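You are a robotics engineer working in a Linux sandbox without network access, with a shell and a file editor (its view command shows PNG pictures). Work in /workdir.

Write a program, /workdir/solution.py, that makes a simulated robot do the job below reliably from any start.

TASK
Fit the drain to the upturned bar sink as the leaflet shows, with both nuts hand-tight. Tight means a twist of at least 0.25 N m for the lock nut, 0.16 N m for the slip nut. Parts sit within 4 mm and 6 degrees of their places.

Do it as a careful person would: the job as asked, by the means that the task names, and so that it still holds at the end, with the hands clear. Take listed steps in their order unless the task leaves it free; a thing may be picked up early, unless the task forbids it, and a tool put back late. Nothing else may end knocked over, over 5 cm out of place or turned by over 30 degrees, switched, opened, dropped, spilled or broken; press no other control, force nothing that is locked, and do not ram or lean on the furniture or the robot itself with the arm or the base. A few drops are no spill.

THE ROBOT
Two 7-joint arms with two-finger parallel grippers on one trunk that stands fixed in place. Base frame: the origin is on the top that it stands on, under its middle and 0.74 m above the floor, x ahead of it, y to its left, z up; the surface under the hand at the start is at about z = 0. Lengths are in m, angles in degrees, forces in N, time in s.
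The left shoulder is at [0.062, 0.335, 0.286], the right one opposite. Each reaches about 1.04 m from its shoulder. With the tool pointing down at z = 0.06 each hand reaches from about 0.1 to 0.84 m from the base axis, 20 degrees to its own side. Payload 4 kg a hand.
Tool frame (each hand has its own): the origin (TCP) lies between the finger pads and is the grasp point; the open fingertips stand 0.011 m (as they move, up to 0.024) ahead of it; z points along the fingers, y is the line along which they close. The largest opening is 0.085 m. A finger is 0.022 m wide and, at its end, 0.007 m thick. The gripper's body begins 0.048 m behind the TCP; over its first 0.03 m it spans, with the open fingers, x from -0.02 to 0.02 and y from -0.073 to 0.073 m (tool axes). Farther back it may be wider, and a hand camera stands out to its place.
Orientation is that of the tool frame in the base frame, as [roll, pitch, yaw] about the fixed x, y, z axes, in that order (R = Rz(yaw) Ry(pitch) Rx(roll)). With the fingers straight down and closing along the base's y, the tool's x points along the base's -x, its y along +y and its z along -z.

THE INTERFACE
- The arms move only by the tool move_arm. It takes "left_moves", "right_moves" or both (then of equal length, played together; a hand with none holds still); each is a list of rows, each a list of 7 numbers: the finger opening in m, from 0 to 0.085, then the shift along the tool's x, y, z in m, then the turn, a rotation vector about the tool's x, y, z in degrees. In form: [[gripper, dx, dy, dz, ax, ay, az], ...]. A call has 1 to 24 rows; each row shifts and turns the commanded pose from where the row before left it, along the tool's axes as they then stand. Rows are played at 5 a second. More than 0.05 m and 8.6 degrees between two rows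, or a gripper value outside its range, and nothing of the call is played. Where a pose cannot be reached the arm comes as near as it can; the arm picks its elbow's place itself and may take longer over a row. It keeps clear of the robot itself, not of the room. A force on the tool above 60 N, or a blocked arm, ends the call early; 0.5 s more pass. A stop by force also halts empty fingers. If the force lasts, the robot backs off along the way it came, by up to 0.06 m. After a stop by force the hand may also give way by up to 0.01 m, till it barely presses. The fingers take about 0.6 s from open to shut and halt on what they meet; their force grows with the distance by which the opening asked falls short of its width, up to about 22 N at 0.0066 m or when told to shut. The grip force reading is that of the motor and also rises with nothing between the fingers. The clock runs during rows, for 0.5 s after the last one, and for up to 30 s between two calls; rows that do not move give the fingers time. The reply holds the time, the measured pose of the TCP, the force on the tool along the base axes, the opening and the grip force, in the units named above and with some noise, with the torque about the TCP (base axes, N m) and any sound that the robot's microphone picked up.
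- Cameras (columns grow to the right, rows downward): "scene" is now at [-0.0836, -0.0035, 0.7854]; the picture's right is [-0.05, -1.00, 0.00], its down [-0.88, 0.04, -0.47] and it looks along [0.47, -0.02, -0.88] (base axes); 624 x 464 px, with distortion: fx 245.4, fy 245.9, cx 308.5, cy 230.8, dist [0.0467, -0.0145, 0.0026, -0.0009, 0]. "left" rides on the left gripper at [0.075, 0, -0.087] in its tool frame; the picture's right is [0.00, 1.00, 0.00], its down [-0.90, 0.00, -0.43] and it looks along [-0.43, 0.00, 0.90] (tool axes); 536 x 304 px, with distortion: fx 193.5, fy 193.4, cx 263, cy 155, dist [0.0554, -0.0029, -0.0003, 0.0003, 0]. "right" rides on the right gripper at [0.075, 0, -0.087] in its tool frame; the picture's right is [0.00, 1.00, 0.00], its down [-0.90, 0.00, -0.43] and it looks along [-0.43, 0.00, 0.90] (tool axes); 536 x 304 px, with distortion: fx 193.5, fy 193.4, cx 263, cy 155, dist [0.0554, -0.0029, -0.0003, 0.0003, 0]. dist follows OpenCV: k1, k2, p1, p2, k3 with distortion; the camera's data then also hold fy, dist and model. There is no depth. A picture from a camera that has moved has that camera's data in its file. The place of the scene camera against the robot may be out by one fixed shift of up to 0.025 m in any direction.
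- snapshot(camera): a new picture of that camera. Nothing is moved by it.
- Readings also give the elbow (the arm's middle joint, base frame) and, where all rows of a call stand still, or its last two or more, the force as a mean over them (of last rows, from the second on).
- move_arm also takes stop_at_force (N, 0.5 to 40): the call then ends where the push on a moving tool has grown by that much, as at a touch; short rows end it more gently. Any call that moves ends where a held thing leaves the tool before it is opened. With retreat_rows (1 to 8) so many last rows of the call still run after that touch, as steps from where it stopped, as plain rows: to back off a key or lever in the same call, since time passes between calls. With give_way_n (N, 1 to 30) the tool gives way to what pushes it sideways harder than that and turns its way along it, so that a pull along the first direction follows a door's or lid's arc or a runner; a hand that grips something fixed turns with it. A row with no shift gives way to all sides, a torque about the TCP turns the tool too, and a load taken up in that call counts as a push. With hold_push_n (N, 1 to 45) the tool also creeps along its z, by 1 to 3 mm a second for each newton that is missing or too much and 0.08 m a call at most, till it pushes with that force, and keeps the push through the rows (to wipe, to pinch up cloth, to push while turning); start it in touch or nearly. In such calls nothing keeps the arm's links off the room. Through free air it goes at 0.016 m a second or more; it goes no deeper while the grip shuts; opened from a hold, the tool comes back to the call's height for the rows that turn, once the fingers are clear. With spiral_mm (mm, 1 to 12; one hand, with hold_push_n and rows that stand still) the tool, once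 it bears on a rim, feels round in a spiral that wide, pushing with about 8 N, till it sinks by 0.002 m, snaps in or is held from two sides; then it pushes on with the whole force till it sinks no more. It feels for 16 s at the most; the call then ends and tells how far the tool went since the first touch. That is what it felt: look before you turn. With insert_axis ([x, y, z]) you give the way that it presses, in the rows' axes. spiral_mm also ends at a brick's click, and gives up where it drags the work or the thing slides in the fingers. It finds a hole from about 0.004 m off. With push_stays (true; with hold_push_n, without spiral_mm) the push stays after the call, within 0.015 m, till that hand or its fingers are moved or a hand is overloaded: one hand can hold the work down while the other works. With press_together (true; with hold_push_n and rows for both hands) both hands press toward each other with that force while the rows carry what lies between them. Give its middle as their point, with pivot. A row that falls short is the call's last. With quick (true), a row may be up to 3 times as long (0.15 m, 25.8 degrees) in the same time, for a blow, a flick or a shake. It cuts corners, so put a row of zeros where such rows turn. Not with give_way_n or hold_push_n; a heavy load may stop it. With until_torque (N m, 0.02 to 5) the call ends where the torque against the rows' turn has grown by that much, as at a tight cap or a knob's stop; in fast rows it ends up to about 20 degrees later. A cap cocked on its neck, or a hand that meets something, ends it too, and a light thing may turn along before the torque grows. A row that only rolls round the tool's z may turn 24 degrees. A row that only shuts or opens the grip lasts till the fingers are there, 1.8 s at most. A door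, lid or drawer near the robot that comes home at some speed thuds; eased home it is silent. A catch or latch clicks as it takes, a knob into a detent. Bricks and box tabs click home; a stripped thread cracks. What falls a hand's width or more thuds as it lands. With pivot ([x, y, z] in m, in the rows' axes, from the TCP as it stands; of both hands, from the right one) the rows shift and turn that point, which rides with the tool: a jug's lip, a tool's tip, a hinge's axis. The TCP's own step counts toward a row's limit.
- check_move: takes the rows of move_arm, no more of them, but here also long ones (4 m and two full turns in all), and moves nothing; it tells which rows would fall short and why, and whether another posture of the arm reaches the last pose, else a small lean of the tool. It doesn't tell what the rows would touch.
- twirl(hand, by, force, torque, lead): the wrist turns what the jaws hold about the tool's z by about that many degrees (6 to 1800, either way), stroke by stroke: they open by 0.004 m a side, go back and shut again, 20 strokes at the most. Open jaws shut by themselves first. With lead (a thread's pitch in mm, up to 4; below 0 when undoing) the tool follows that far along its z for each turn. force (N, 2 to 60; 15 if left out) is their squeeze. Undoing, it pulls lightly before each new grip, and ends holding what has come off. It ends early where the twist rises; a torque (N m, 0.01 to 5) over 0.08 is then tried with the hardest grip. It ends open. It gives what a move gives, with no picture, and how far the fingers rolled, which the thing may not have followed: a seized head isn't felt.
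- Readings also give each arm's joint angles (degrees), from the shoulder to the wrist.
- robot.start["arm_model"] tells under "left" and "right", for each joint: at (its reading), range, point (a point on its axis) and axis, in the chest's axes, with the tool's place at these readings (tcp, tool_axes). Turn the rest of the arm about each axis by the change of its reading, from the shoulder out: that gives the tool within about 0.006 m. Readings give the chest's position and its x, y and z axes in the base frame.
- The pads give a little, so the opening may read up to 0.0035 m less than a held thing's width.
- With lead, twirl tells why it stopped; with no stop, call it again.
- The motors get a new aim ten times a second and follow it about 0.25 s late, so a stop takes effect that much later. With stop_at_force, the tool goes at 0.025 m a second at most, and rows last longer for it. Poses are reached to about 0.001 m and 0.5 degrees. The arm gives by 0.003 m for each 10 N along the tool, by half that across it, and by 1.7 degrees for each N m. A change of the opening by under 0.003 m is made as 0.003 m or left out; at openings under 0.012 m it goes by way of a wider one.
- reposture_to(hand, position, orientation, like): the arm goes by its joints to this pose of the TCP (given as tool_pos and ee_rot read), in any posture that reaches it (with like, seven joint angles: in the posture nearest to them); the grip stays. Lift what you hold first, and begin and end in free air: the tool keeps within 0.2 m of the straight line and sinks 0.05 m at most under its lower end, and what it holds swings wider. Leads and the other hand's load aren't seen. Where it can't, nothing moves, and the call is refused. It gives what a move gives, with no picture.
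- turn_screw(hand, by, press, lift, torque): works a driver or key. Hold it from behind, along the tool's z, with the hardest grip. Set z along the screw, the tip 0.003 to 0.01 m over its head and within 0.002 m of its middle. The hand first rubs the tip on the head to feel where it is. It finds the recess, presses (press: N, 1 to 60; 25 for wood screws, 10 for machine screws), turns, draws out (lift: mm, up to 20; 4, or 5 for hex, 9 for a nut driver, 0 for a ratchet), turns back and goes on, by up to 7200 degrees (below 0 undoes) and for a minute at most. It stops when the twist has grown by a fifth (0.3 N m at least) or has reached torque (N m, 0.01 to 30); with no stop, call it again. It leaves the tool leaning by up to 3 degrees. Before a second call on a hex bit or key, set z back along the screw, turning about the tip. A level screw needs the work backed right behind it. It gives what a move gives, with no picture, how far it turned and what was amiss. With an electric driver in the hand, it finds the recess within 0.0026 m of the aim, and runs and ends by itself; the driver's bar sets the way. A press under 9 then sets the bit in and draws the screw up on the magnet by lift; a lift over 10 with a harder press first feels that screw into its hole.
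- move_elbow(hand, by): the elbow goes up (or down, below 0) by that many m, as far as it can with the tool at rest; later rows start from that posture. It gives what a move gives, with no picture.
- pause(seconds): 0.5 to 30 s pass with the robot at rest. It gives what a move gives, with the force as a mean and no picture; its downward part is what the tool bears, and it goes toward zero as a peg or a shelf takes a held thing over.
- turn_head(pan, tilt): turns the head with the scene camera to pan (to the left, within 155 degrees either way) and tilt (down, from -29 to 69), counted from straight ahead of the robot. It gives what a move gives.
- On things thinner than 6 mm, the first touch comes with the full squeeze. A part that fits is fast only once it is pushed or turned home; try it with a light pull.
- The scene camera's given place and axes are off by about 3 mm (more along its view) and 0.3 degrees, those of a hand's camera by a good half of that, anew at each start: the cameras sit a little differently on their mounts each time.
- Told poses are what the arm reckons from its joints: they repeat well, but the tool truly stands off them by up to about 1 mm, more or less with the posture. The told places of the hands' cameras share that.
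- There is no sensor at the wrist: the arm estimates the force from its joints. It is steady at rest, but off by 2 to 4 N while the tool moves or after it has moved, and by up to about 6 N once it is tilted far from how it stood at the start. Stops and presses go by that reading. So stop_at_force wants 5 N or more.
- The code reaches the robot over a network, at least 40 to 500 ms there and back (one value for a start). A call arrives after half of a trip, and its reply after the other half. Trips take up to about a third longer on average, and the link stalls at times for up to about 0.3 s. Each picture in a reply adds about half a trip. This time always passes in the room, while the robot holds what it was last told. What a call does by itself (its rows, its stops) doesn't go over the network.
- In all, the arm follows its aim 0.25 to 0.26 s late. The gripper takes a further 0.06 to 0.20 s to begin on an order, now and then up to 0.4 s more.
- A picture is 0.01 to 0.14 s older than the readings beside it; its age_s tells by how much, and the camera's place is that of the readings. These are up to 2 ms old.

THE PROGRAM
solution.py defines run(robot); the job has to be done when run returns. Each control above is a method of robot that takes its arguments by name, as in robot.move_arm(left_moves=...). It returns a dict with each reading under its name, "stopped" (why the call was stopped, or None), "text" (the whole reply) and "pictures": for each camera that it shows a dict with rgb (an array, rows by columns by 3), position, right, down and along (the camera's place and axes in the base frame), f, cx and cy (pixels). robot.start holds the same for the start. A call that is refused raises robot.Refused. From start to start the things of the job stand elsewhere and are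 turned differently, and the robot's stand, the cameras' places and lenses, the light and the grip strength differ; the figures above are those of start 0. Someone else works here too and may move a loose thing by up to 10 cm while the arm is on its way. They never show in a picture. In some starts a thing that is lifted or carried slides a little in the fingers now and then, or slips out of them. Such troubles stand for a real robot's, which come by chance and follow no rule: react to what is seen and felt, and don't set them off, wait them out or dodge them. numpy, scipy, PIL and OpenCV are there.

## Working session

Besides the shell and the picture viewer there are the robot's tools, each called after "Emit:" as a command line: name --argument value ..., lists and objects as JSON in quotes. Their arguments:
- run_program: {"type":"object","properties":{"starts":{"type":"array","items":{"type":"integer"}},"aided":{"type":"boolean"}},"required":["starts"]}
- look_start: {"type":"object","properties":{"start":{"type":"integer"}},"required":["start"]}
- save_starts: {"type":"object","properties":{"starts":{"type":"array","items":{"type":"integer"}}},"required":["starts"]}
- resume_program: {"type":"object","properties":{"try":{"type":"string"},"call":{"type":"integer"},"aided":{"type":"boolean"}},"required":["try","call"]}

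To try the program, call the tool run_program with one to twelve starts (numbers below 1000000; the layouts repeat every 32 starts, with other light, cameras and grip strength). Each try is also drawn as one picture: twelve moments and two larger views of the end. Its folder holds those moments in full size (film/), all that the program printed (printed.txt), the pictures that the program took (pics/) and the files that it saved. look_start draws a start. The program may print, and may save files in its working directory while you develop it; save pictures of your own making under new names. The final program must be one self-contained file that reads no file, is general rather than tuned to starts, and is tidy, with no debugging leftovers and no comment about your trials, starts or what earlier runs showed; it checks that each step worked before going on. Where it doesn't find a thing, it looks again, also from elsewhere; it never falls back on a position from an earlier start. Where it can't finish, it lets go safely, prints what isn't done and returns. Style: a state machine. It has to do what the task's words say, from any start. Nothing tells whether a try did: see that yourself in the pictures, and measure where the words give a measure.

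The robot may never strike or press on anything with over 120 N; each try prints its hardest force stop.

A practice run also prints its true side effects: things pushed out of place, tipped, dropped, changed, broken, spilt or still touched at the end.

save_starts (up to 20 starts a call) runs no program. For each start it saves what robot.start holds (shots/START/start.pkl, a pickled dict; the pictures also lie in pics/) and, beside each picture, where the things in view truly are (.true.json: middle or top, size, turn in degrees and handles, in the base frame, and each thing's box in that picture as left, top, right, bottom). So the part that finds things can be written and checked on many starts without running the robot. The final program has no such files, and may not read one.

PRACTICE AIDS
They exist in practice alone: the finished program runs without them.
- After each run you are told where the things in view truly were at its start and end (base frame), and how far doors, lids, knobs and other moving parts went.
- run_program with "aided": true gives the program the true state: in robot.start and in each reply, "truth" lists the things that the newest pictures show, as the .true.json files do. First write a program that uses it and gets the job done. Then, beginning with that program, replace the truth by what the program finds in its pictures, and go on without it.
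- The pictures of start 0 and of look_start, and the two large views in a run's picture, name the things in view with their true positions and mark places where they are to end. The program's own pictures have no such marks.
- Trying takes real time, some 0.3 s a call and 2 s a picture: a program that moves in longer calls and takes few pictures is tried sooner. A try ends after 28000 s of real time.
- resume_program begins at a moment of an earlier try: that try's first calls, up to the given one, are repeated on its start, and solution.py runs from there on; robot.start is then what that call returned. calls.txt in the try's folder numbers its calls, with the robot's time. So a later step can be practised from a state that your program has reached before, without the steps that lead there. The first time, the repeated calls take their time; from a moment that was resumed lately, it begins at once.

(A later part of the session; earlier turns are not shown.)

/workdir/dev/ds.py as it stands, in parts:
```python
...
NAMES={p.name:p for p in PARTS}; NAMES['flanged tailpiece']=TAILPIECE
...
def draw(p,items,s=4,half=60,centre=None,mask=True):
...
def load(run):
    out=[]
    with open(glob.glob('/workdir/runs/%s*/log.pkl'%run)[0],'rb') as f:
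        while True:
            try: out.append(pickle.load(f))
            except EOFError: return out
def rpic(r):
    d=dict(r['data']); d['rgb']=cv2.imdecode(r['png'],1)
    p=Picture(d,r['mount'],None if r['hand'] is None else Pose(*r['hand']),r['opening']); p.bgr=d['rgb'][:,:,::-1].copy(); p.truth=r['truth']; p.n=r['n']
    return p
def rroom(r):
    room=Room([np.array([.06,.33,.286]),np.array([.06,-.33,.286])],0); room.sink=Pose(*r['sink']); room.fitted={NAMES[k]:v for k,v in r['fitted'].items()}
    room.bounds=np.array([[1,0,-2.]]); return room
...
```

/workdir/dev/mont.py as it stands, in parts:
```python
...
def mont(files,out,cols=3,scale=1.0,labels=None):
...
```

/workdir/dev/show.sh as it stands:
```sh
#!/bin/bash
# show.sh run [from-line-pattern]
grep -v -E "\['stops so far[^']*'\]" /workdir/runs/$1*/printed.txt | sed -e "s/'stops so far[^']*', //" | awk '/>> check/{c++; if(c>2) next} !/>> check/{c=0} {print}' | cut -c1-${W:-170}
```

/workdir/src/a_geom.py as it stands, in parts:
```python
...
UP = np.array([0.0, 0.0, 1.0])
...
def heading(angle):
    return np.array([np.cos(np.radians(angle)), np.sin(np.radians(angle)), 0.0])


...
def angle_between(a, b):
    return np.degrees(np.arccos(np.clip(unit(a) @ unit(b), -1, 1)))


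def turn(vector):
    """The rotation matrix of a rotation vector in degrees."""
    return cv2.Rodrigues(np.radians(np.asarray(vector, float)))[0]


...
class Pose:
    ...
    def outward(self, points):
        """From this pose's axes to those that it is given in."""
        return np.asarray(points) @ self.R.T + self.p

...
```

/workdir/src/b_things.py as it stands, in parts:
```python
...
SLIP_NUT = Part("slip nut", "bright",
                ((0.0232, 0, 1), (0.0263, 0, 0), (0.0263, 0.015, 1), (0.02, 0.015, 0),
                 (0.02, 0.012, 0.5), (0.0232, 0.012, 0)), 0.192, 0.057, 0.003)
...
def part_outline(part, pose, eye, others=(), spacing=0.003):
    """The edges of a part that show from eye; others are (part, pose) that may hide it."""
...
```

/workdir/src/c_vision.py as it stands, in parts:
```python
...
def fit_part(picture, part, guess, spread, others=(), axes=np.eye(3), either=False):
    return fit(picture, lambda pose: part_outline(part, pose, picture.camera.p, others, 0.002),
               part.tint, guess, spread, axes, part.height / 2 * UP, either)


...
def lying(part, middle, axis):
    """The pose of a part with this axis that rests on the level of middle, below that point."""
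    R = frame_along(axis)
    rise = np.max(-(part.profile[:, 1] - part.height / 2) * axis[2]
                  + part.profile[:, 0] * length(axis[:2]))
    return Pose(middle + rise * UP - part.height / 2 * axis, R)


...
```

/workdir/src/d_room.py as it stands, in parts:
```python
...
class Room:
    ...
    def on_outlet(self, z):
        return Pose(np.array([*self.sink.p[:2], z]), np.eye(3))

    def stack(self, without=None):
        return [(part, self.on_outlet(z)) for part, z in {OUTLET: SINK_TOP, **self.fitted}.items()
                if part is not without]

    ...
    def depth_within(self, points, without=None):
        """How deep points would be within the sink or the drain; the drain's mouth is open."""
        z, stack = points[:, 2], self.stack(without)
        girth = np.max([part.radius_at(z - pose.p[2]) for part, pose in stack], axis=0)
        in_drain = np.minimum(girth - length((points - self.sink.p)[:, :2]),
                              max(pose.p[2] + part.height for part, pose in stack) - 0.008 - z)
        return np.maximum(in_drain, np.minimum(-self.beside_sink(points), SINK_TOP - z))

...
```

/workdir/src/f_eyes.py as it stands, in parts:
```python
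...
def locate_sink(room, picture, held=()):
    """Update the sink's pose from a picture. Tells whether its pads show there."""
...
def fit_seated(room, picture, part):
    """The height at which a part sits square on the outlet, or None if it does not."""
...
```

View /workdir/dev/m.png

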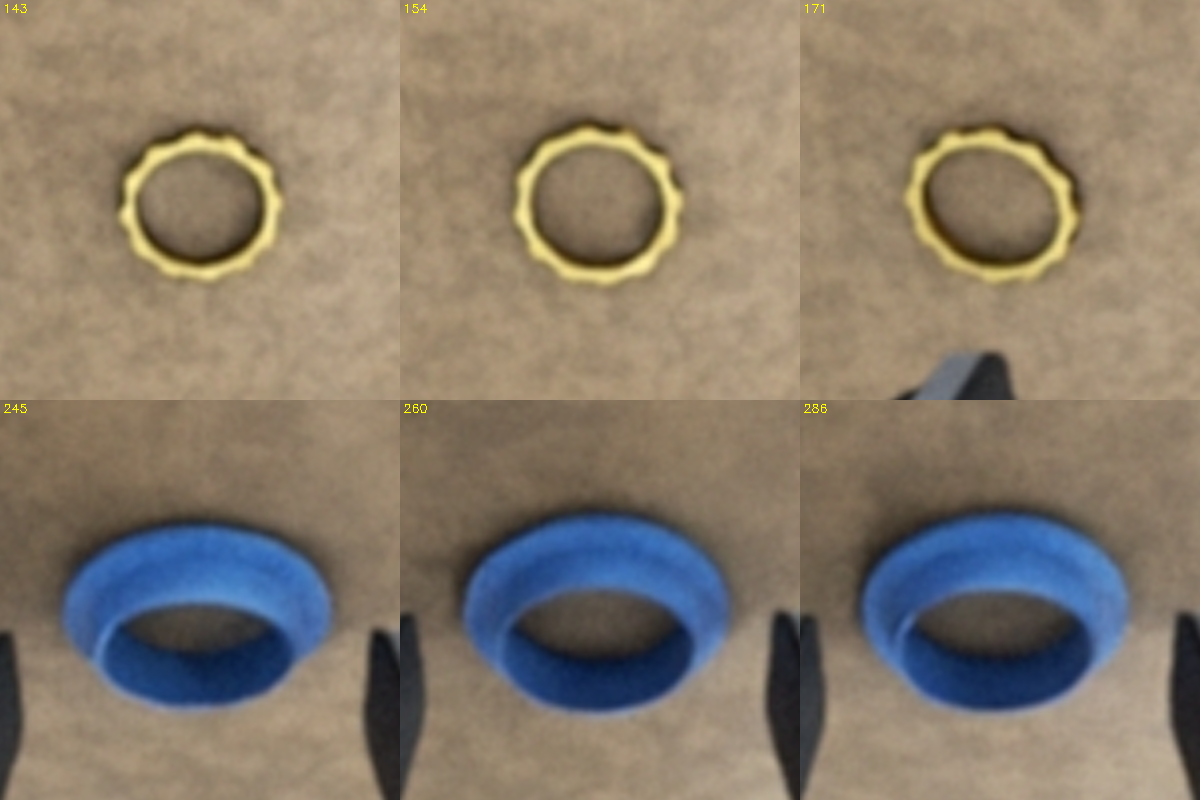

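```bash
cd /workdir; W=200 dev/show.sh 023_start8 | sed -n '20,110p'; cat dev/x1.py; cat dev/mont.py
```

```text
    34 left travel [0.47 0.33 0.38] yaw 0 lean 0 q [4, 13, 6, 78, -1, 89, 2]
    40 right travel [ 0.374 -0.255  0.257] yaw -62 lean 0 q [9, 6, -4, 111, 0, 64, -75]
    41 locate_sink True [360.4, -230.1] yaw 89.7 err [0.4, -0.1]
    44 right travel [ 0.361 -0.23   0.26 ] yaw 18 lean 12 q [10, -3, -7, 120, -1, 51, 1]
    45 locate_sink True [361.0, -229.2] yaw 90.0 err [1.0, 0.8]
    48 right travel [ 0.357 -0.201  0.257] yaw 98 lean 0 q [14, 6, -11, 110, 1, 64, 74]
    49 locate_sink True [360.0, -227.8] yaw 89.9 err [0.0, 2.2]
    49 calibrate 3 views [-0.3, 1.2, -1.9] [-0.08 -0.02 -0.  ] sink [359.8, -229.0]
    54 right travel [0.109 0.128 0.113] yaw 110 lean -0 q [78, 34, -8, 100, 6, 47, 21]
    55 again 0.97 at [153.4, 144.6, 18.0] tilt 0 err [-0.6, 0.6, -0.5] (true tilt 0)
    57 right feel_toward False left [-0.1, 0.0, 0.2] F [0.3, 0.7, 1.0]
    59 again 0.96 at [153.8, 144.3, 18.0] tilt 0 err [-0.2, 0.3, -0.5] (true tilt 0)
    60 right grasp opening 0.0120 force 36.4 held [-0.0, 48.5, 20.0] slant -0
== place [rubber gasket] call 61 t=100
    65 right travel [ 0.313 -0.216  0.238] yaw 75 lean -0 q [34, 1, 11, 120, 0, 60, 52]
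    66 fit_held kept at [360.3, -229.0, 218.1] tilt 0 err [0.3, -0.0, 0.6] (true tilt 0)
    66 locate_sink True [360.1, -229.3] yaw 89.9 err [0.1, 0.7]
    68 right feel_toward False left [-0.4, 0.0, -0.2] F [0.1, -0.1, 2.3] foot 0.1642
== check [rubber gasket] call 70 t=116
    73 right travel [ 0.36  -0.187  0.232] yaw 90 lean -12 q [43, 13, 10, 108, 8, 66, 54]
    74 locate_sink True [360.0, -229.1] yaw 90.0 err [-0.0, 0.9]
    74 fit_seated rubber gasket 126.7 true [0.36, -0.229, 0.129] [0.127, 0.13] tilt 0 yaw -105.0
== find [friction ring] call 74 t=118
    77 right travel [0.199 0.067 0.175] yaw 90 lean 0 q [69, 24, -2, 103, 1, 54, 19]
    78 best_match friction ring e3 0.96 at [199.2, 16.8, 18.0] tilt 0 err [-0.8, 0.8, -0.0] (true tilt 0)
== pick [friction ring] call 78 t=124
    86 right travel [ 0.06 -0.74  0.38] yaw -90 lean 0 q [-87, 13, 5, 78, -1, 89, 2]
    91 left travel [ 0.162 -0.023  0.112] yaw -69 lean -16 q [68, 34, -8, 102, 3, 60, -7]
    92 again 0.94 at [200.7, 15.8, 18.0] tilt 0 err [0.7, -0.2, -0.0] (true tilt 0)
    94 left feel_toward False left [0.3, -0.2, 0.1] F [1.4, -0.1, -2.4]
    96 again 0.97 at [200.3, 17.5, 16.9] tilt 0 err [0.3, 1.5, -1.1] (true tilt 0)
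    97 left grasp opening 0.0112 force 36.6 held [3.0, -48.5, 23.0] slant -16
== place [friction ring] call 98 t=168
    103 left travel [ 0.333 -0.189  0.241] yaw -150 lean -16 q [67, 43, -9, 57, 22, 84, 74]
    104 fit_held SLIDE [3.6, -0.2, 9.1] 6.3  at [359.0, -229.3, 208.2] tilt 6 err [6.1, 1.8, -5.8] (true tilt 7)
    104 locate_sink True [360.1, -230.3] yaw 90.2 err [0.1, -0.3]
    107 fit_held kept at [359.7, -229.1, 218.8] tilt 0 err [6.7, 2.9, -5.2] (true tilt 4)
    107 locate_sink True [360.2, -230.5] yaw 90.2 err [0.2, -0.5]
    109 left feel_toward False left [-0.3, -1.0, 0.6] F [-1.1, -0.3, -0.9] foot 0.1494
== check [friction ring] call 111 t=188
    114 left travel [ 0.302 -0.246  0.226] yaw -165 lean -22 q [74, 48, -8, 53, 28, 82, 80]
    115 locate_sink True [359.3, -230.9] yaw 90.3 err [-0.7, -0.9]
    115 fit_seated friction ring 130.7 true [0.357, -0.233, 0.14] [0.126, 0.153] tilt 10 yaw -161.0
== find [lock shell] call 115 t=191
    119 left travel [0.277 0.205 0.38 ] yaw -30 lean 0 q [45, -10, 13, 102, 2, 88, -3]
    123 right travel [ 0.322 -0.62   0.175] yaw -90 lean 0 q [-54, 21, -8, 108, 4, 52, -45]
    124 best_match lock shell e3 0.90 at [315.1, -554.7, 0.0] tilt 0 err [1.1, 0.3, 0.0] (true tilt 0)
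== pick [lock shell] call 124 t=204
    127 right travel [ 0.315 -0.568  0.128] yaw -90 lean -8 q [-57, 25, -12, 114, -1, 47, -44]
    128 again 0.92 at [314.7, -554.4, -0.0] tilt 0 err [0.7, 0.6, -0.0] (true tilt 0)
    130 right feel_toward False left [0.4, -0.7, 0.0] F [0.8, -0.4, 3.4]
    132 again 0.84 at [314.4, -554.6, -0.0] tilt 0 err [0.4, 0.4, -0.0] (true tilt 0)
    133 right grasp opening 0.0580 force 36.6 held [5.0, 0.0, 54.2] slant -8
== place [lock shell] call 134 t=219
     >> 136 move_arm ['stopped in row 1 (right hand): the held thing left the tool; the commanded pose is now the measured one']
Setback: the lock shell slipped out of the jaws.
== recover [lock shell] call 136 t=220
== find [lock shell] call 137 t=221
    140 right travel [ 0.315 -0.604  0.175] yaw -90 lean 0 q [-53, 19, -8, 111, 3, 50, -46]
    141 best_match lock shell e3 0.89 at [310.3, -523.3, -0.0] tilt 0 err [0.3, 0.7, -0.0] (true tilt 0)
== pick [lock shell] call 141 t=224
    144 right travel [ 0.31  -0.537  0.128] yaw -90 lean -8 q [-54, 22, -12, 119, -2, 45, -45]
    145 again 0.93 at [310.3, -522.6, -0.0] tilt 0 err [0.3, 1.4, -0.0] (true tilt 0)
    147 right feel_toward False left [-0.2, 0.1, 0.2] F [0.7, 1.2, 1.3]
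    149 again 0.84 at [310.2, -522.6, -0.0] tilt 0 err [0.2, 1.4, -0.0] (true tilt 0)
    150 right grasp opening 0.0580 force 37.2 held [4.9, 0.0, 53.5] slant -8
== place [lock shell] call 151 t=239
    156 right travel [ 0.36  -0.233  0.272] yaw -75 lean -8 q [8, 4, -2, 110, -8, 67, -82]
    157 fit_held kept at [358.8, -231.2, 218.1] tilt 0 err [-0.2, 0.8, 0.1] (true tilt 0)
    157 locate_sink True [360.0, -229.2] yaw 89.8 err [-0.0, 0.8]
     >> 160 move_arm ['stopped in row 1 (right hand): the force on the tool changed by as much as was asked; the commanded pose now l']
    160 right feel_toward True left [0.2, -0.1, -3.8] F [0.7, -0.7, 1.9] foot 0.1318
== check [lock shell] call 162 t=260
    165 right travel [ 0.371 -0.27   0.237] yaw -75 lean -12 q [1, 8, 2, 113, -13, 63, -68]
    166 locate_sink True [359.9, -228.7] yaw 89.9 err [-0.1, 1.3]
    166 fit_seated lock shell 131.1 true [0.36, -0.23, 0.153] [0.132, 0.174] tilt 0 yaw -58.0
== find [lock nut] call 166 t=262
    171 right travel [ 0.06 -0.74  0.38] yaw -90 lean 0 q [-78, 13, 16, 78, -4, 89, 4]
    175 left travel [ 0.198 -0.326  0.175] yaw 30 lean 0 q [81, 58, 11, 36, -10, 87, -104]
    176 best_match lock nut e3 0.89 at [153.8, -341.5, 0.0] tilt 0 err [0.8, 0.5, -0.5] (true tilt 0)
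== pick [lock nut] call 176 t=280
    180 left travel [0.277 0.205 0.38 ] yaw -30 lean 0 q [45, -9, 12, 101, 2, 88, -3]
    183 right travel [ 0.181 -0.389  0.081] yaw -60 lean -40 q [-51, 37, -6, 131, -8, 52, -8]
    184 again 0.90 at [153.6, -342.2, 0.0] tilt 0 err [0.6, -0.2, -0.5] (true tilt 0)
    187 right feel_toward False left [-0.5, 0.5, 0.3] F [0.8, -0.9, 2.0]
    190 again 0.80 at [152.8, -341.3, 0.0] tilt 0 err [-0.2, 0.7, -0.5] (true tilt 0)
    191 right grasp opening 0.0580 force 36.7 held [9.7, 0.0, 22.5] slant -40
     >> 192 move_arm ["right hand out of reach, approached as far as the arm can: row 2 (row 2: the arm would meet the robot's body; "]
Setback: the right arm was stopped: the arm fell short.
== recover [lock nut] call 192 t=314
     >> 193 move_arm ["right hand out of reach, approached as far as the arm can: row 1 (row 1: the arm would meet the robot's body; "]
def dev_main(job):
    job.survey()
    arm=job.arms[1]
    def q(tag): print(tag, np.round(arm.reading('joint angles')).tolist(), mm(arm.pose.p-arm.aim.p), np.round(arm.pose.apart(arm.aim)[1],1), arm.reading('elbow'), job.link.readings['clock'])
    def rep(like):
        try: job.link.call('reposture_to',hand=arm.name,position=[float(v) for v in arm.aim.p],orientation=[float(v) for v in Rotation.from_matrix(arm.aim.R).as_euler('xyz',degrees=True)],like=[float(v) for v in like])
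        except Setback as e: print(e)
        q('rep %s'%np.round(like))
    q('park'); j=np.array(arm.reading('joint angles'))
    rep([-90,j[1],0,j[3],0,j[5],0])
    rep([-90,j[1],0,j[3],0,j[5],0])
    arm.travel([arm.from_polar(0,0.35,0.36,0,0)]); q('out'); j=np.array(arm.reading('joint angles'))
    rep(j+[60,0,60,0,0,0,0]); rep(j+[90,0,90,0,0,0,0]); rep(j+[45,0,45,0,0,0,0]); rep(j)
    arm.go([arm.aim.moved(0.01*UP)]); q('rows after')
    arm.travel([arm.from_polar(0,0.3,0.3,70,-25)]); q('lean'); j=np.array(arm.reading('joint angles'))
    rep([0,j[1],0,j[3],j[4],j[5],j[6]])
    job.link.call('move_elbow',hand=arm.name,by=0.3); q('elbow')
    job.link.call('move_elbow',hand=arm.name,by=-0.05); q('elbow down')
    job.link.call('move_elbow',hand=arm.name,by=0.3); q('elbow up')
    arm.aim=arm.from_polar(-60,0.2,0.38,0,0); rep([-60,-20,0,105,0,95,0])
    arm.aim=arm.from_polar(30,0.5,0.38,0,0); rep([30,30,0,60,0,90,0])
import sys,cv2,numpy as np
def mont(files,out,cols=3,scale=1.0,labels=None):
    ims=[cv2.imread(f) if isinstance(f,str) else f for f in files]
    ims=[cv2.resize(i,None,fx=scale,fy=scale,interpolation=cv2.INTER_CUBIC if scale>1 else cv2.INTER_AREA) for i in ims]
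    h=max(i.shape[0] for i in ims);w=max(i.shape[1] for i in ims)
    rows=(len(ims)+cols-1)//cols
    M=np.zeros((rows*h,cols*w,3),np.uint8)
    for k,i in enumerate(ims):
        r,c=divmod(k,cols);M[r*h:r*h+i.shape[0],c*w:c*w+i.shape[1]]=i
        lab=labels[k] if labels else (files[k][-28:] if isinstance(files[k],str) else str(k))
        cv2.putText(M,lab,(c*w+3,r*h+12),0,0.4,(0,255,255),1)
    cv2.imwrite(out,M)
if __name__=='__main__':
    mont(sys.argv[4:],sys.argv[1],int(sys.argv[2]),float(sys.argv[3]))
```

```bash
cd /workdir; export OMP_NUM_THREADS=1 OPENBLAS_NUM_THREADS=1; cat > dev/t.py <<'E'
from ds import *
L={r['n']:r for r in load('023_start8')}
ims=[];lab=[]
for n in (96,104,107,115,157,166):
    r=L[n];p=rpic(r)
    ims.append(p.bgr);lab.append(str(n)); print(n,r['truth'].get('friction ring'))
mont(ims,'dev/m.png',2,1.4,lab)
E
python3 dev/t.py
```

```text
96 {'name': 'friction ring', 'centre': [0.2, 0.016, 0.019], 'size': [0.108, 0.108, 0.002], 'yaw': -70.0, 'tilt': 0, 'foot_top_z': [0.018, 0.02]}
104 {'name': 'friction ring', 'centre': [0.353, -0.231, 0.215], 'size': [0.108, 0.108, 0.002], 'yaw': -159.0, 'tilt': 7, 'foot_top_z': [0.206, 0.225]}
107 {'name': 'friction ring', 'centre': [0.353, -0.232, 0.225], 'size': [0.108, 0.108, 0.002], 'yaw': -159.0, 'tilt': 4, 'foot_top_z': [0.22, 0.23]}
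115 {'name': 'friction ring', 'centre': [0.357, -0.233, 0.14], 'size': [0.108, 0.108, 0.002], 'yaw': -161.0, 'tilt': 10, 'foot_top_z': [0.126, 0.153]}
157 {'name': 'friction ring', 'centre': [0.357, -0.233, 0.14], 'size': [0.108, 0.108, 0.002], 'yaw': -161.0, 'tilt': 10, 'foot_top_z': [0.126, 0.153]}
166 {'name': 'friction ring', 'centre': [0.361, -0.229, 0.131], 'size': [0.108, 0.108, 0.002], 'yaw': -160.0, 'tilt': 0, 'foot_top_z': [0.13, 0.132]}
```

View /workdir/dev/m.png

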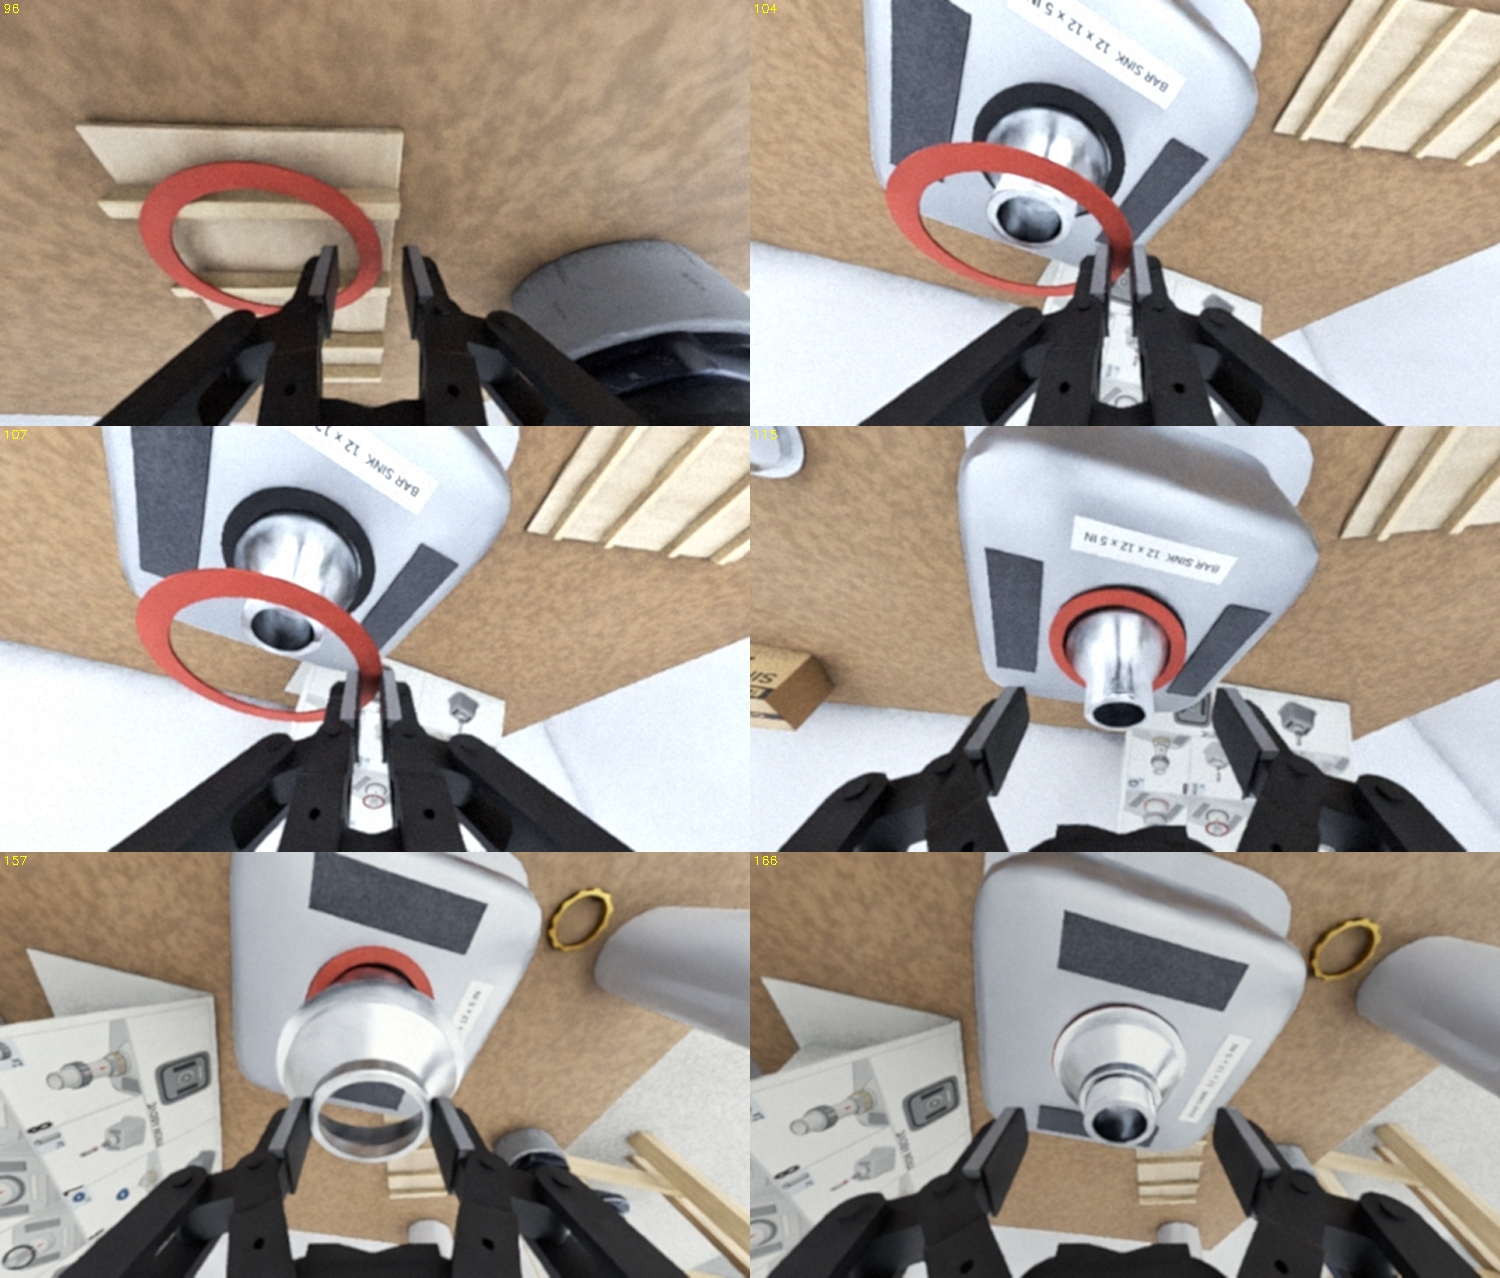

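```bash
cd /workdir; for r in runs/01[6-9]* runs/02[0-2]*; do echo $r; grep -h -E "stroke |tighten_slip" -A0 $r/printed.txt | cut -c1-130 | tail -18; done | head -120; cat dev/fake.py
```

```text
runs/016_start13
runs/017_start13
runs/018_start13
runs/019_start0
runs/020_start1
runs/021_start1
runs/022_start2
--
    655 left stroke 17 True opening 0.0568 M [0.46, -0.29, -0.06] F [-0.6, 0.7, 1.4]
--
== tighten_slip_nut [slip nut] call 664 t=1112
--
    676 left stroke 24 True opening 0.0580 M [0.15, -0.31, -0.06] F [0.5, 0.1, 0.1]
--
== tighten_slip_nut [slip nut] call 685 t=1142
--
    697 left stroke 17 True opening 0.0568 M [0.35, -0.33, -0.06] F [0.4, 0.9, 1.7]
--
== tighten_slip_nut [slip nut] call 706 t=1171
--
    717 left stroke 4 True opening 0.0580 M [0.09, -0.27, -0.59] F [2.6, 0.4, 1.8]
--
== tighten_slip_nut [slip nut] call 726 t=1197
--
    736 left stroke 19 True opening 0.0573 M [0.25, -0.19, -0.23] F [1.7, 1.2, 0.8]
runs/022_start7
--
== tighten_slip_nut [slip nut] call 603 t=1109
--
    614 left stroke 100 False opening 0.0578 M [-0.28, 0.11, -0.24] F [-0.6, 1.3, 0.2]
--
== tighten_slip_nut [slip nut] call 622 t=1144
--
    633 left stroke 17 True opening 0.0571 M [0.16, -0.02, -0.17] F [2.2, 0.4, -1.6]
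--
== tighten_slip_nut [slip nut] call 641 t=1174
--
    655 left stroke 40 True opening 0.0571 M [-0.1, 0.02, -0.24] F [3.3, 1.5, -2.3]
--
== tighten_slip_nut [slip nut] call 663 t=1214
--
    675 left stroke 17 True opening 0.0571 M [0.07, -0.06, 0.15] F [1.4, -1.3, -1.2]
--
    681 left stroke 16 True opening 0.0571 M [0.16, -0.02, -0.09] F [2.5, -1.3, -1.7]
# planning test with a kinematic stand-in for the robot
import sys,pickle; sys.path.insert(0,'/workdir/dev')
import ds; from ds import *
G=ds.__dict__
class Fake:
    class Refused(Exception): pass
    def __init__(s,k):
        s.start=pickle.load(open('/workdir/shots/%d/start.pkl'%k,'rb')); s.r=dict(s.start); s.rows=0
    def snapshot(s,camera): return dict(pictures=s.start['pictures'])
    def check_move(s,**k): return dict(text='ok')
    def move_arm(s,**k):
        s.r=dict(s.r)
        for h in HANDS:
            if h+'_moves' in k:
                P=Pose(np.array(s.r[h+'_tool_pos']),Rotation.from_euler('xyz',s.r[h+'_ee_rot'],degrees=True).as_matrix())
                for r in k[h+'_moves']:
                    P=P.carrying(Pose(np.array(r[1:4]),turn(r[4:]))); s.rows+=1
                s.r[h+'_tool_pos']=P.p; s.r[h+'_ee_rot']=Rotation.from_matrix(P.R).as_euler('xyz',degrees=True); s.r[h+'_opening']=r[0]
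                sh=np.array([.06,.33 if h=='left' else -.33,.286]); w=P.p-WRIST*P.axis; d=w-sh; L=length(d)
                a=np.arcsin(d[2]/L)+np.arccos(np.clip((UPPER_ARM**2+L*L-FOREARM**2)/(2*UPPER_ARM*L),-1,1))
                s.r[h+'_elbow']=sh+UPPER_ARM*(np.cos(a)*unit(d*[1,1,0])+np.sin(a)*UP)
                s.r[h+'_joint angles']=[0]*6+[wrap(P.yaw-bearing(d))*(1 if h=='right' else -1)]
        return s.r
for k in map(int,sys.argv[1:]):
    t0=time.time(); f=Fake(k); job=Job(f); room=job.room; T=truth(k)
    job.survey()
    out=['%d sink %s'%(k,np.round(room.sink.p[:2],3))]
    for n,t in T.items():
        if n in NAMES:
            p=NAMES[n]; true=Pose(np.array([*t['centre'][:2],t['foot_top_z'][0]]),np.eye(3))
            e=length(room.loose[p].p-true.p) if p in room.loose else 9
            if e>0.035: out.append('   survey %s off %.3f'%(n,e))
            room.loose[p]=true
    room.sink.p[:2]=T['bar sink']['centre'][:2]
    if GASKET in room.loose and RING in room.loose: job.ribs=bearing(room.loose[GASKET].p-room.loose[RING].p)+90
    room.note(job.scene_picture())
    line=''
    for part in PARTS:
        if part not in room.loose: room.fitted[part]=part.seat; job.tight.add(part); line+=' -- |'; continue
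        try:
            pose=room.loose[part]; opening=0.032 if part in RINGS else min(span(part,pose)+0.022,WIDEST)
            g=job.grasps(opening); arm=job.arm
            c=arm.burden(g[:1],SNUG,opening,part,True)[0]
            arm.travel([backed(x,STANDOFF) for x in g],opening=opening); arm.go([g[0]]); arm.jaws=part.width; arm.go([g[0]])
            arm.load=part; arm.held=pose.seen_from(arm.pose); arm.gripped=0; del room.loose[part]; arm.rise(0.03)
            hover=room.stack_top()+0.032
            goals=job.choose([job.over_outlet(y,hover) for y in YAWS],arms=[arm],margin=SNUG)
            c2=arm.burden(goals[:1],SNUG)[0]; arm.travel(goals); arm.load=None
            line+=' %s %3.0f %4.1f %4.1f |'%(arm.name[0],g[0].lean,c,c2)
            room.fitted[part]=part.seat; job.tight.add(part)
        except Setback as e:
            line+=' FAIL %s %s|'%(part.name,e); room.fitted[part]=part.seat; job.tight.add(part); job.arm.load=None
    arcs=[job.stroke_poses(y) for y in YAWS]
    line+=' arc '+' '.join('%.1f'%min(a.burden(x,0.0,STROKE_OPENING,SLIP_NUT,True).max() for x in arcs) for a in job.arms)
    print(out[0],line,'%.0fs'%(time.time()-t0),*out[1:],flush=True)
```

```bash
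cd /workdir; export OMP_NUM_THREADS=1 OPENBLAS_NUM_THREADS=1; cat > dev/bseat.py <<'E'
from ds import *
ims=[];lab=[]
names=sys.argv[1].split(',')
for run in sys.argv[2:]:
  for r in load(run):
    if r['state'] not in('check','confirm') or r['hand'] is None or not r['part']: continue
    part=NAMES[r['part']]
    if part.name not in [globals()[n].name for n in names] or part.name not in r['truth']: continue
    p=rpic(r);room=rroom(r); room.fitted.pop(part,None)
    if not locate_sink(room,p): continue
    t=r['truth'][part.name]; z=fit_seated(room,p,part)
    print(run,r['n'],part.name,z if z is None else round(z*1000,1),t['centre'],t['foot_top_z'],t['tilt'])
    pose=room.on_outlet(z if z else part.seat)
    ims.append(draw(p,[(part_outline(part,pose,p.camera.p,room.stack(without=part)),pose)],4,40 if part.radius<0.04 else 55,None,False));lab.append('%s %d'%(run[:3]+run[-2:],r['n']))
mont(ims[:20],'dev/m.png',5,1,lab)
E
python3 dev/bseat.py LOCK_NUT,SLIP_NUT 020_start1 021_start1 022_start2 022_start7 023_start1
```

```text
020_start1 201 lock nut 179.2 [0.359, -0.03, 0.187] [0.183, 0.192] 0
020_start1 227 lock nut 176.0 [0.359, -0.03, 0.181] [0.176, 0.185] 0
020_start1 243 lock nut 174.8 [0.359, -0.03, 0.178] [0.174, 0.183] 0
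020_start1 253 lock nut 174.0 [0.359, -0.03, 0.178] [0.174, 0.183] 0
022_start2 203 lock nut 178.8 [0.36, -0.029, 0.187] [0.183, 0.192] 0
022_start2 238 lock nut 174.4 [0.36, -0.029, 0.178] [0.174, 0.183] 0
022_start2 349 slip nut 189.6 [0.36, -0.029, 0.199] [0.192, 0.207] 0
022_start2 372 slip nut 189.5 [0.359, -0.028, 0.199] [0.191, 0.206] 0
022_start2 394 slip nut 189.0 [0.357, -0.026, 0.198] [0.19, 0.205] 0
022_start2 417 slip nut 188.9 [0.356, -0.024, 0.197] [0.19, 0.205] 0
022_start2 440 slip nut 187.2 [0.355, -0.023, 0.197] [0.189, 0.204] 0
022_start2 462 slip nut 187.7 [0.352, -0.022, 0.196] [0.189, 0.204] 0
022_start2 485 slip nut 185.8 [0.35, -0.02, 0.195] [0.188, 0.203] 0
022_start2 505 slip nut 186.5 [0.35, -0.019, 0.195] [0.187, 0.202] 0
022_start2 525 slip nut 185.5 [0.349, -0.018, 0.194] [0.187, 0.202] 0
022_start2 545 slip nut 184.8 [0.348, -0.017, 0.194] [0.186, 0.201] 0
022_start2 564 slip nut 184.8 [0.348, -0.016, 0.193] [0.186, 0.201] 0
022_start2 585 slip nut 184.1 [0.347, -0.015, 0.193] [0.185, 0.2] 0
022_start2 604 slip nut 183.9 [0.346, -0.015, 0.193] [0.185, 0.2] 0
022_start2 624 slip nut 184.3 [0.346, -0.015, 0.193] [0.185, 0.2] 0
022_start2 644 slip nut 184.4 [0.346, -0.015, 0.193] [0.185, 0.2] 0
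022_start2 664 slip nut 184.2 [0.346, -0.015, 0.193] [0.185, 0.2] 0
022_start2 685 slip nut 184.7 [0.346, -0.014, 0.193] [0.185, 0.2] 0
022_start2 706 slip nut 184.6 [0.346, -0.014, 0.193] [0.185, 0.2] 0
022_start2 726 slip nut 184.4 [0.346, -0.014, 0.193] [0.185, 0.2] 0
022_start7 193 lock nut 171.2 [0.29, -0.234, 0.187] [0.183, 0.192] 0
022_start7 227 lock nut None [0.291, -0.235, 0.178] [0.174, 0.183] 0
022_start7 442 slip nut 189.7 [0.291, -0.235, 0.199] [0.192, 0.207] 0
022_start7 482 slip nut 188.6 [0.29, -0.234, 0.197] [0.19, 0.205] 0
022_start7 524 slip nut 185.0 [0.288, -0.234, 0.195] [0.187, 0.202] 0
022_start7 544 slip nut 184.3 [0.287, -0.234, 0.194] [0.187, 0.202] 0
022_start7 564 slip nut 183.8 [0.286, -0.234, 0.194] [0.186, 0.201] 0
022_start7 584 slip nut 183.5 [0.286, -0.233, 0.193] [0.185, 0.2] 0
022_start7 603 slip nut 184.7 [0.286, -0.235, 0.193] [0.185, 0.2] 0
022_start7 622 slip nut 182.6 [0.286, -0.235, 0.193] [0.185, 0.2] 0
022_start7 641 slip nut 182.5 [0.286, -0.235, 0.193] [0.185, 0.2] 0
022_start7 663 slip nut None [0.286, -0.236, 0.193] [0.185, 0.2] 0
022_start7 693 slip nut 184.3 [0.286, -0.236, 0.193] [0.185, 0.2] 0
023_start1 139 lock nut None [0.535, -0.333, 0.005] [0.0, 0.009] 0
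023_start1 196 lock nut 180.0 [0.36, -0.03, 0.187] [0.183, 0.192] 0
023_start1 230 lock nut 174.5 [0.361, -0.03, 0.178] [0.174, 0.183] 0
023_start1 341 slip nut None [0.226, -0.254, 0.008] [0.0, 0.015] 0
023_start1 371 slip nut 190.1 [0.361, -0.03, 0.199] [0.192, 0.207] 0
023_start1 430 slip nut 185.3 [0.359, -0.026, 0.194] [0.187, 0.202] 0
```

View /workdir/dev/m.png

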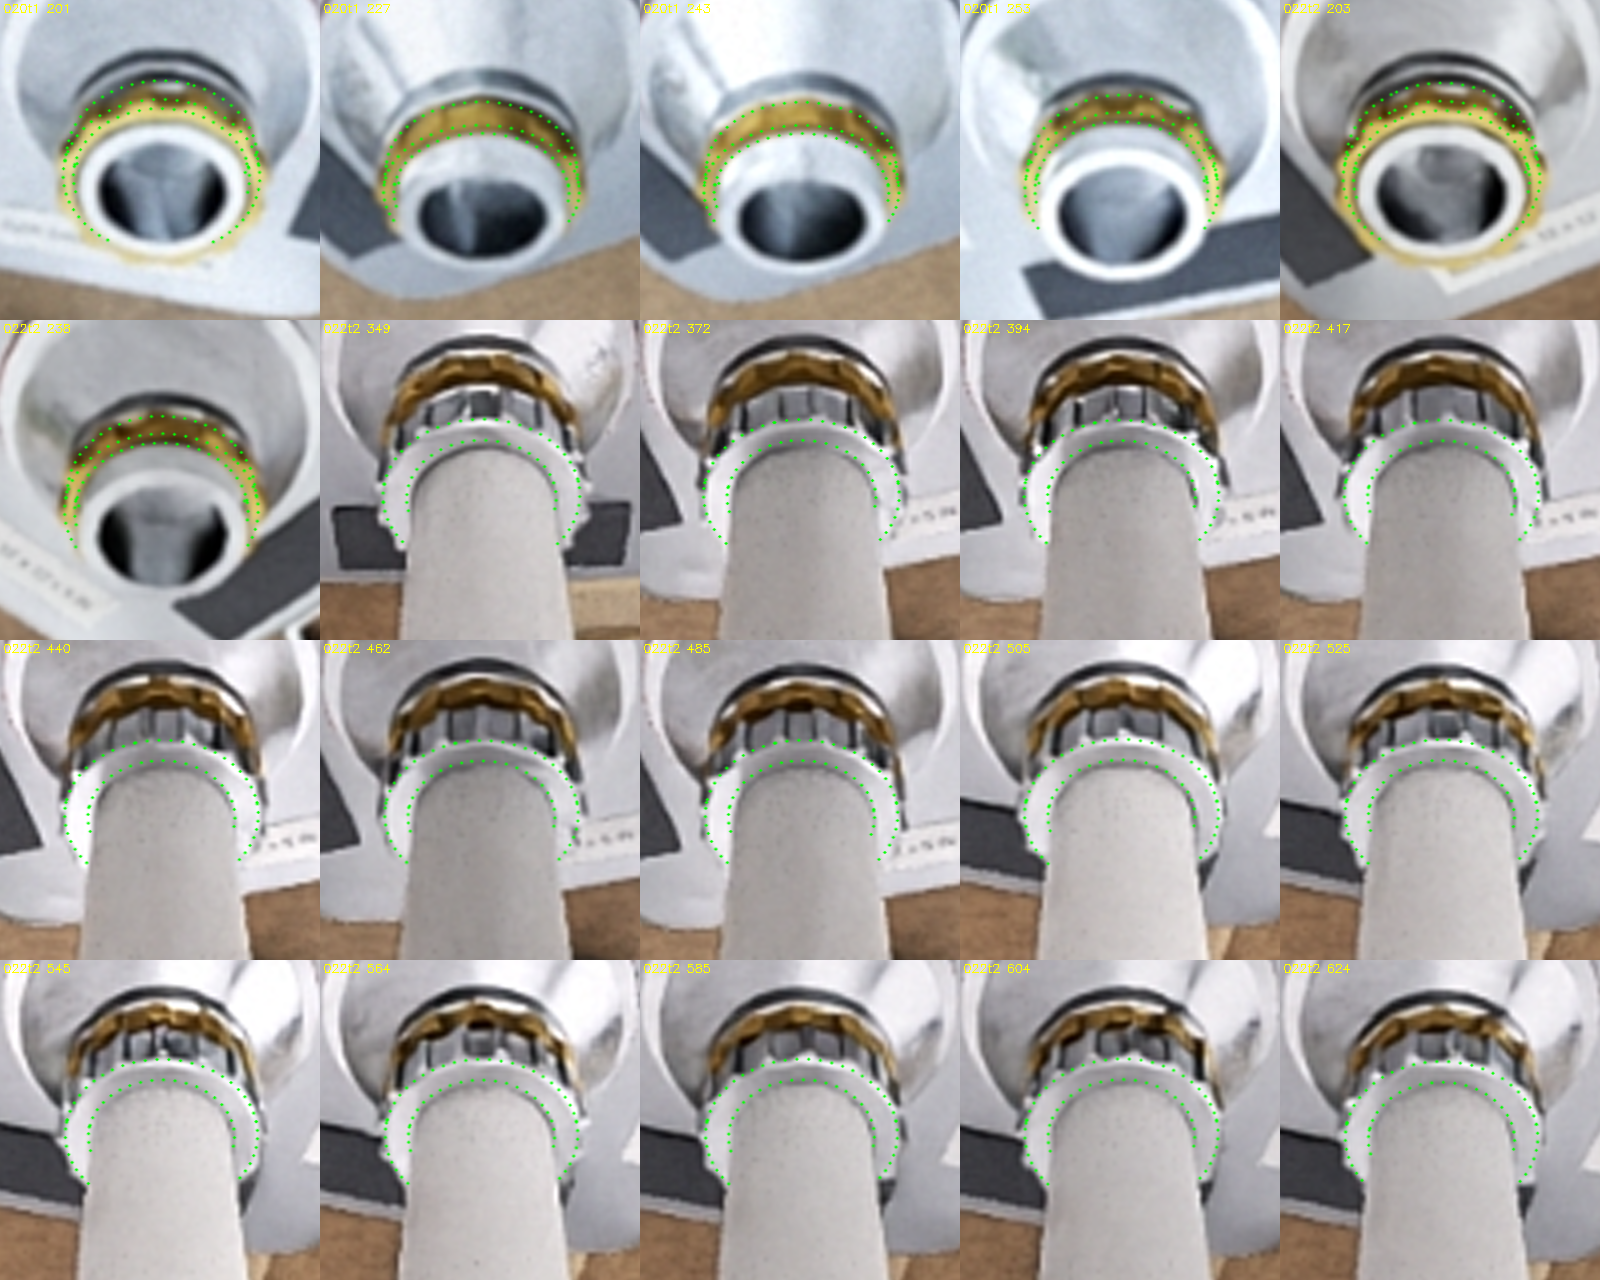

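```bash
cd /workdir; export OMP_NUM_THREADS=1 OPENBLAS_NUM_THREADS=1; cat > dev/t.py <<'E'
from ds import *
for run in '020_start1 021_start1 022_start2 022_start7 023_start1 023_start8'.split():
  for r in load(run):
    if r['state'] not in('check',) or r['hand'] is None or not r['part']: continue
    part=NAMES[r['part']]
    t=r['truth'].get(part.name)
    if not t or t['centre'][2]<0.1: continue
    if part is SLIP_NUT and t['foot_top_z'][0]<0.192: continue
    p=rpic(r);room=rroom(r); room.fitted.pop(part,None)
    if not locate_sink(room,p): continue
    others=room.stack(without=part)
    pose,m=fit_part(p,part,room.on_outlet(part.seat),(4e-4,4e-4,0.001,0,0,0),others,either=True)
    F=[]
    for ax in [UP]+[turn(10*heading(a))@UP for a in range(0,360,60)]:
        g=lying(part,room.on_outlet(part.seat).p,ax)
        q,b=fit_part(p,part,g,(0.003,0.003,0.003,6,6,0),others,either=True)
        F.append((b,q,room.depth_within(q.outward(part.cloud),part).max()))
    b,q,d=max(F,key=lambda x:x[0])
    print(run,r['n'],'%-16s'%part.name,'true tilt',t['tilt'],'seated %.2f z %.1f'%(m,1000*(pose.p[2]-part.seat)),'free %.2f tilt %.0f off %s depth %.1f'%(b,angle_between(q.axis,UP),np.round(1000*(q.p-room.on_outlet(part.seat).p),1),d*1000))
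E
python3 dev/t.py
```

```text
020_start1 46 rubber gasket    true tilt 0 seated 0.94 z 0.1 free 0.96 tilt 1 off [-1.   0.4 -0.5] depth 1.3
020_start1 89 friction ring    true tilt 0 seated 0.89 z -0.2 free 0.85 tilt 2 off [-0.4 -1.3 -1.6] depth 12.2
020_start1 120 lock shell       true tilt 0 seated 0.75 z -0.1 free 0.76 tilt 1 off [-0.3  0.3  0.1] depth 5.4
020_start1 201 lock nut         true tilt 0 seated 0.49 z 1.7 free 0.68 tilt 4 off [ 1.5 -0.1  4.6] depth -1.6
020_start1 227 lock nut         true tilt 0 seated 0.35 z -1.5 free 0.23 tilt 4 off [-1.5  1.   1.2] depth -0.3
020_start1 243 lock nut         true tilt 0 seated 0.08 z 1.7 free 0.13 tilt 7 off [ 1.5 -1.2  3.9] depth 0.8
020_start1 378 tailpiece washer true tilt 0 seated 0.98 z -0.2 free 0.98 tilt 1 off [ 0.1  0.3 -0.9] depth -4.7
022_start2 83 rubber gasket    true tilt 0 seated 0.91 z -0.3 free 0.91 tilt 1 off [-0.9 -0.2 -0.7] depth 1.6
022_start2 116 friction ring    true tilt 0 seated 0.90 z -1.3 free 0.87 tilt 2 off [-0.6  0.1 -2. ] depth 11.4
022_start2 164 lock shell       true tilt 0 seated 0.85 z -0.6 free 0.83 tilt 0 off [ 0.5  0.3 -1.4] depth 5.5
022_start2 203 lock nut         true tilt 0 seated 0.53 z 1.4 free 0.71 tilt 5 off [ 0.8 -0.4  4.3] depth -1.6
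022_start2 271 tailpiece washer true tilt 0 seated 0.96 z -0.3 free 0.97 tilt 2 off [-0.3  0.3 -0.6] depth -4.8
022_start2 305 tailpiece        true tilt 0 seated 0.83 z 0.0 free 0.86 tilt 1 off [3.  0.9 1.4] depth -1.6
022_start2 349 slip nut         true tilt 0 seated 0.82 z -0.6 free 0.88 tilt 8 off [-0.8  0.8  3. ] depth 1.1
022_start7 64 rubber gasket    true tilt 0 seated 0.90 z 0.1 free 0.94 tilt 1 off [-0.6  1.1 -0.6] depth 1.4
022_start7 98 friction ring    true tilt 0 seated 0.91 z -0.8 free 0.91 tilt 1 off [ 0.2  1.1 -1.7] depth 11.9
022_start7 139 lock shell       true tilt 0 seated 0.74 z -1.1 free 0.75 tilt 0 off [-0.1 -0.2 -1.6] depth 5.2
022_start7 193 lock nut         true tilt 0 seated 0.53 z 1.2 free 0.62 tilt 2 off [0.4 1.2 3.7] depth -1.4
022_start7 289 tailpiece washer true tilt 7 seated 0.00 z -0.3 free 0.00 tilt 4 off [-0.   0.3 -0.5] depth -4.5
022_start7 322 tailpiece washer true tilt 0 seated 0.97 z -0.6 free 0.97 tilt 0 off [ 0.2 -0.2 -1.1] depth -4.8
022_start7 396 tailpiece        true tilt 0 seated 0.75 z 0.0 free 0.82 tilt 1 off [-3.2 -0.5  1. ] depth -1.2
022_start7 442 slip nut         true tilt 0 seated 0.57 z 0.1 free 0.71 tilt 5 off [-0.2 -0.1  1.3] depth 0.2
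023_start1 196 lock nut         true tilt 0 seated 0.52 z 1.5 free 0.65 tilt 3 off [ 1.6 -0.4  4.2] depth -1.0
023_start1 371 slip nut         true tilt 0 seated 0.83 z -1.0 free 0.85 tilt 2 off [-0.5 -0.6 -1.2] depth 0.6
```

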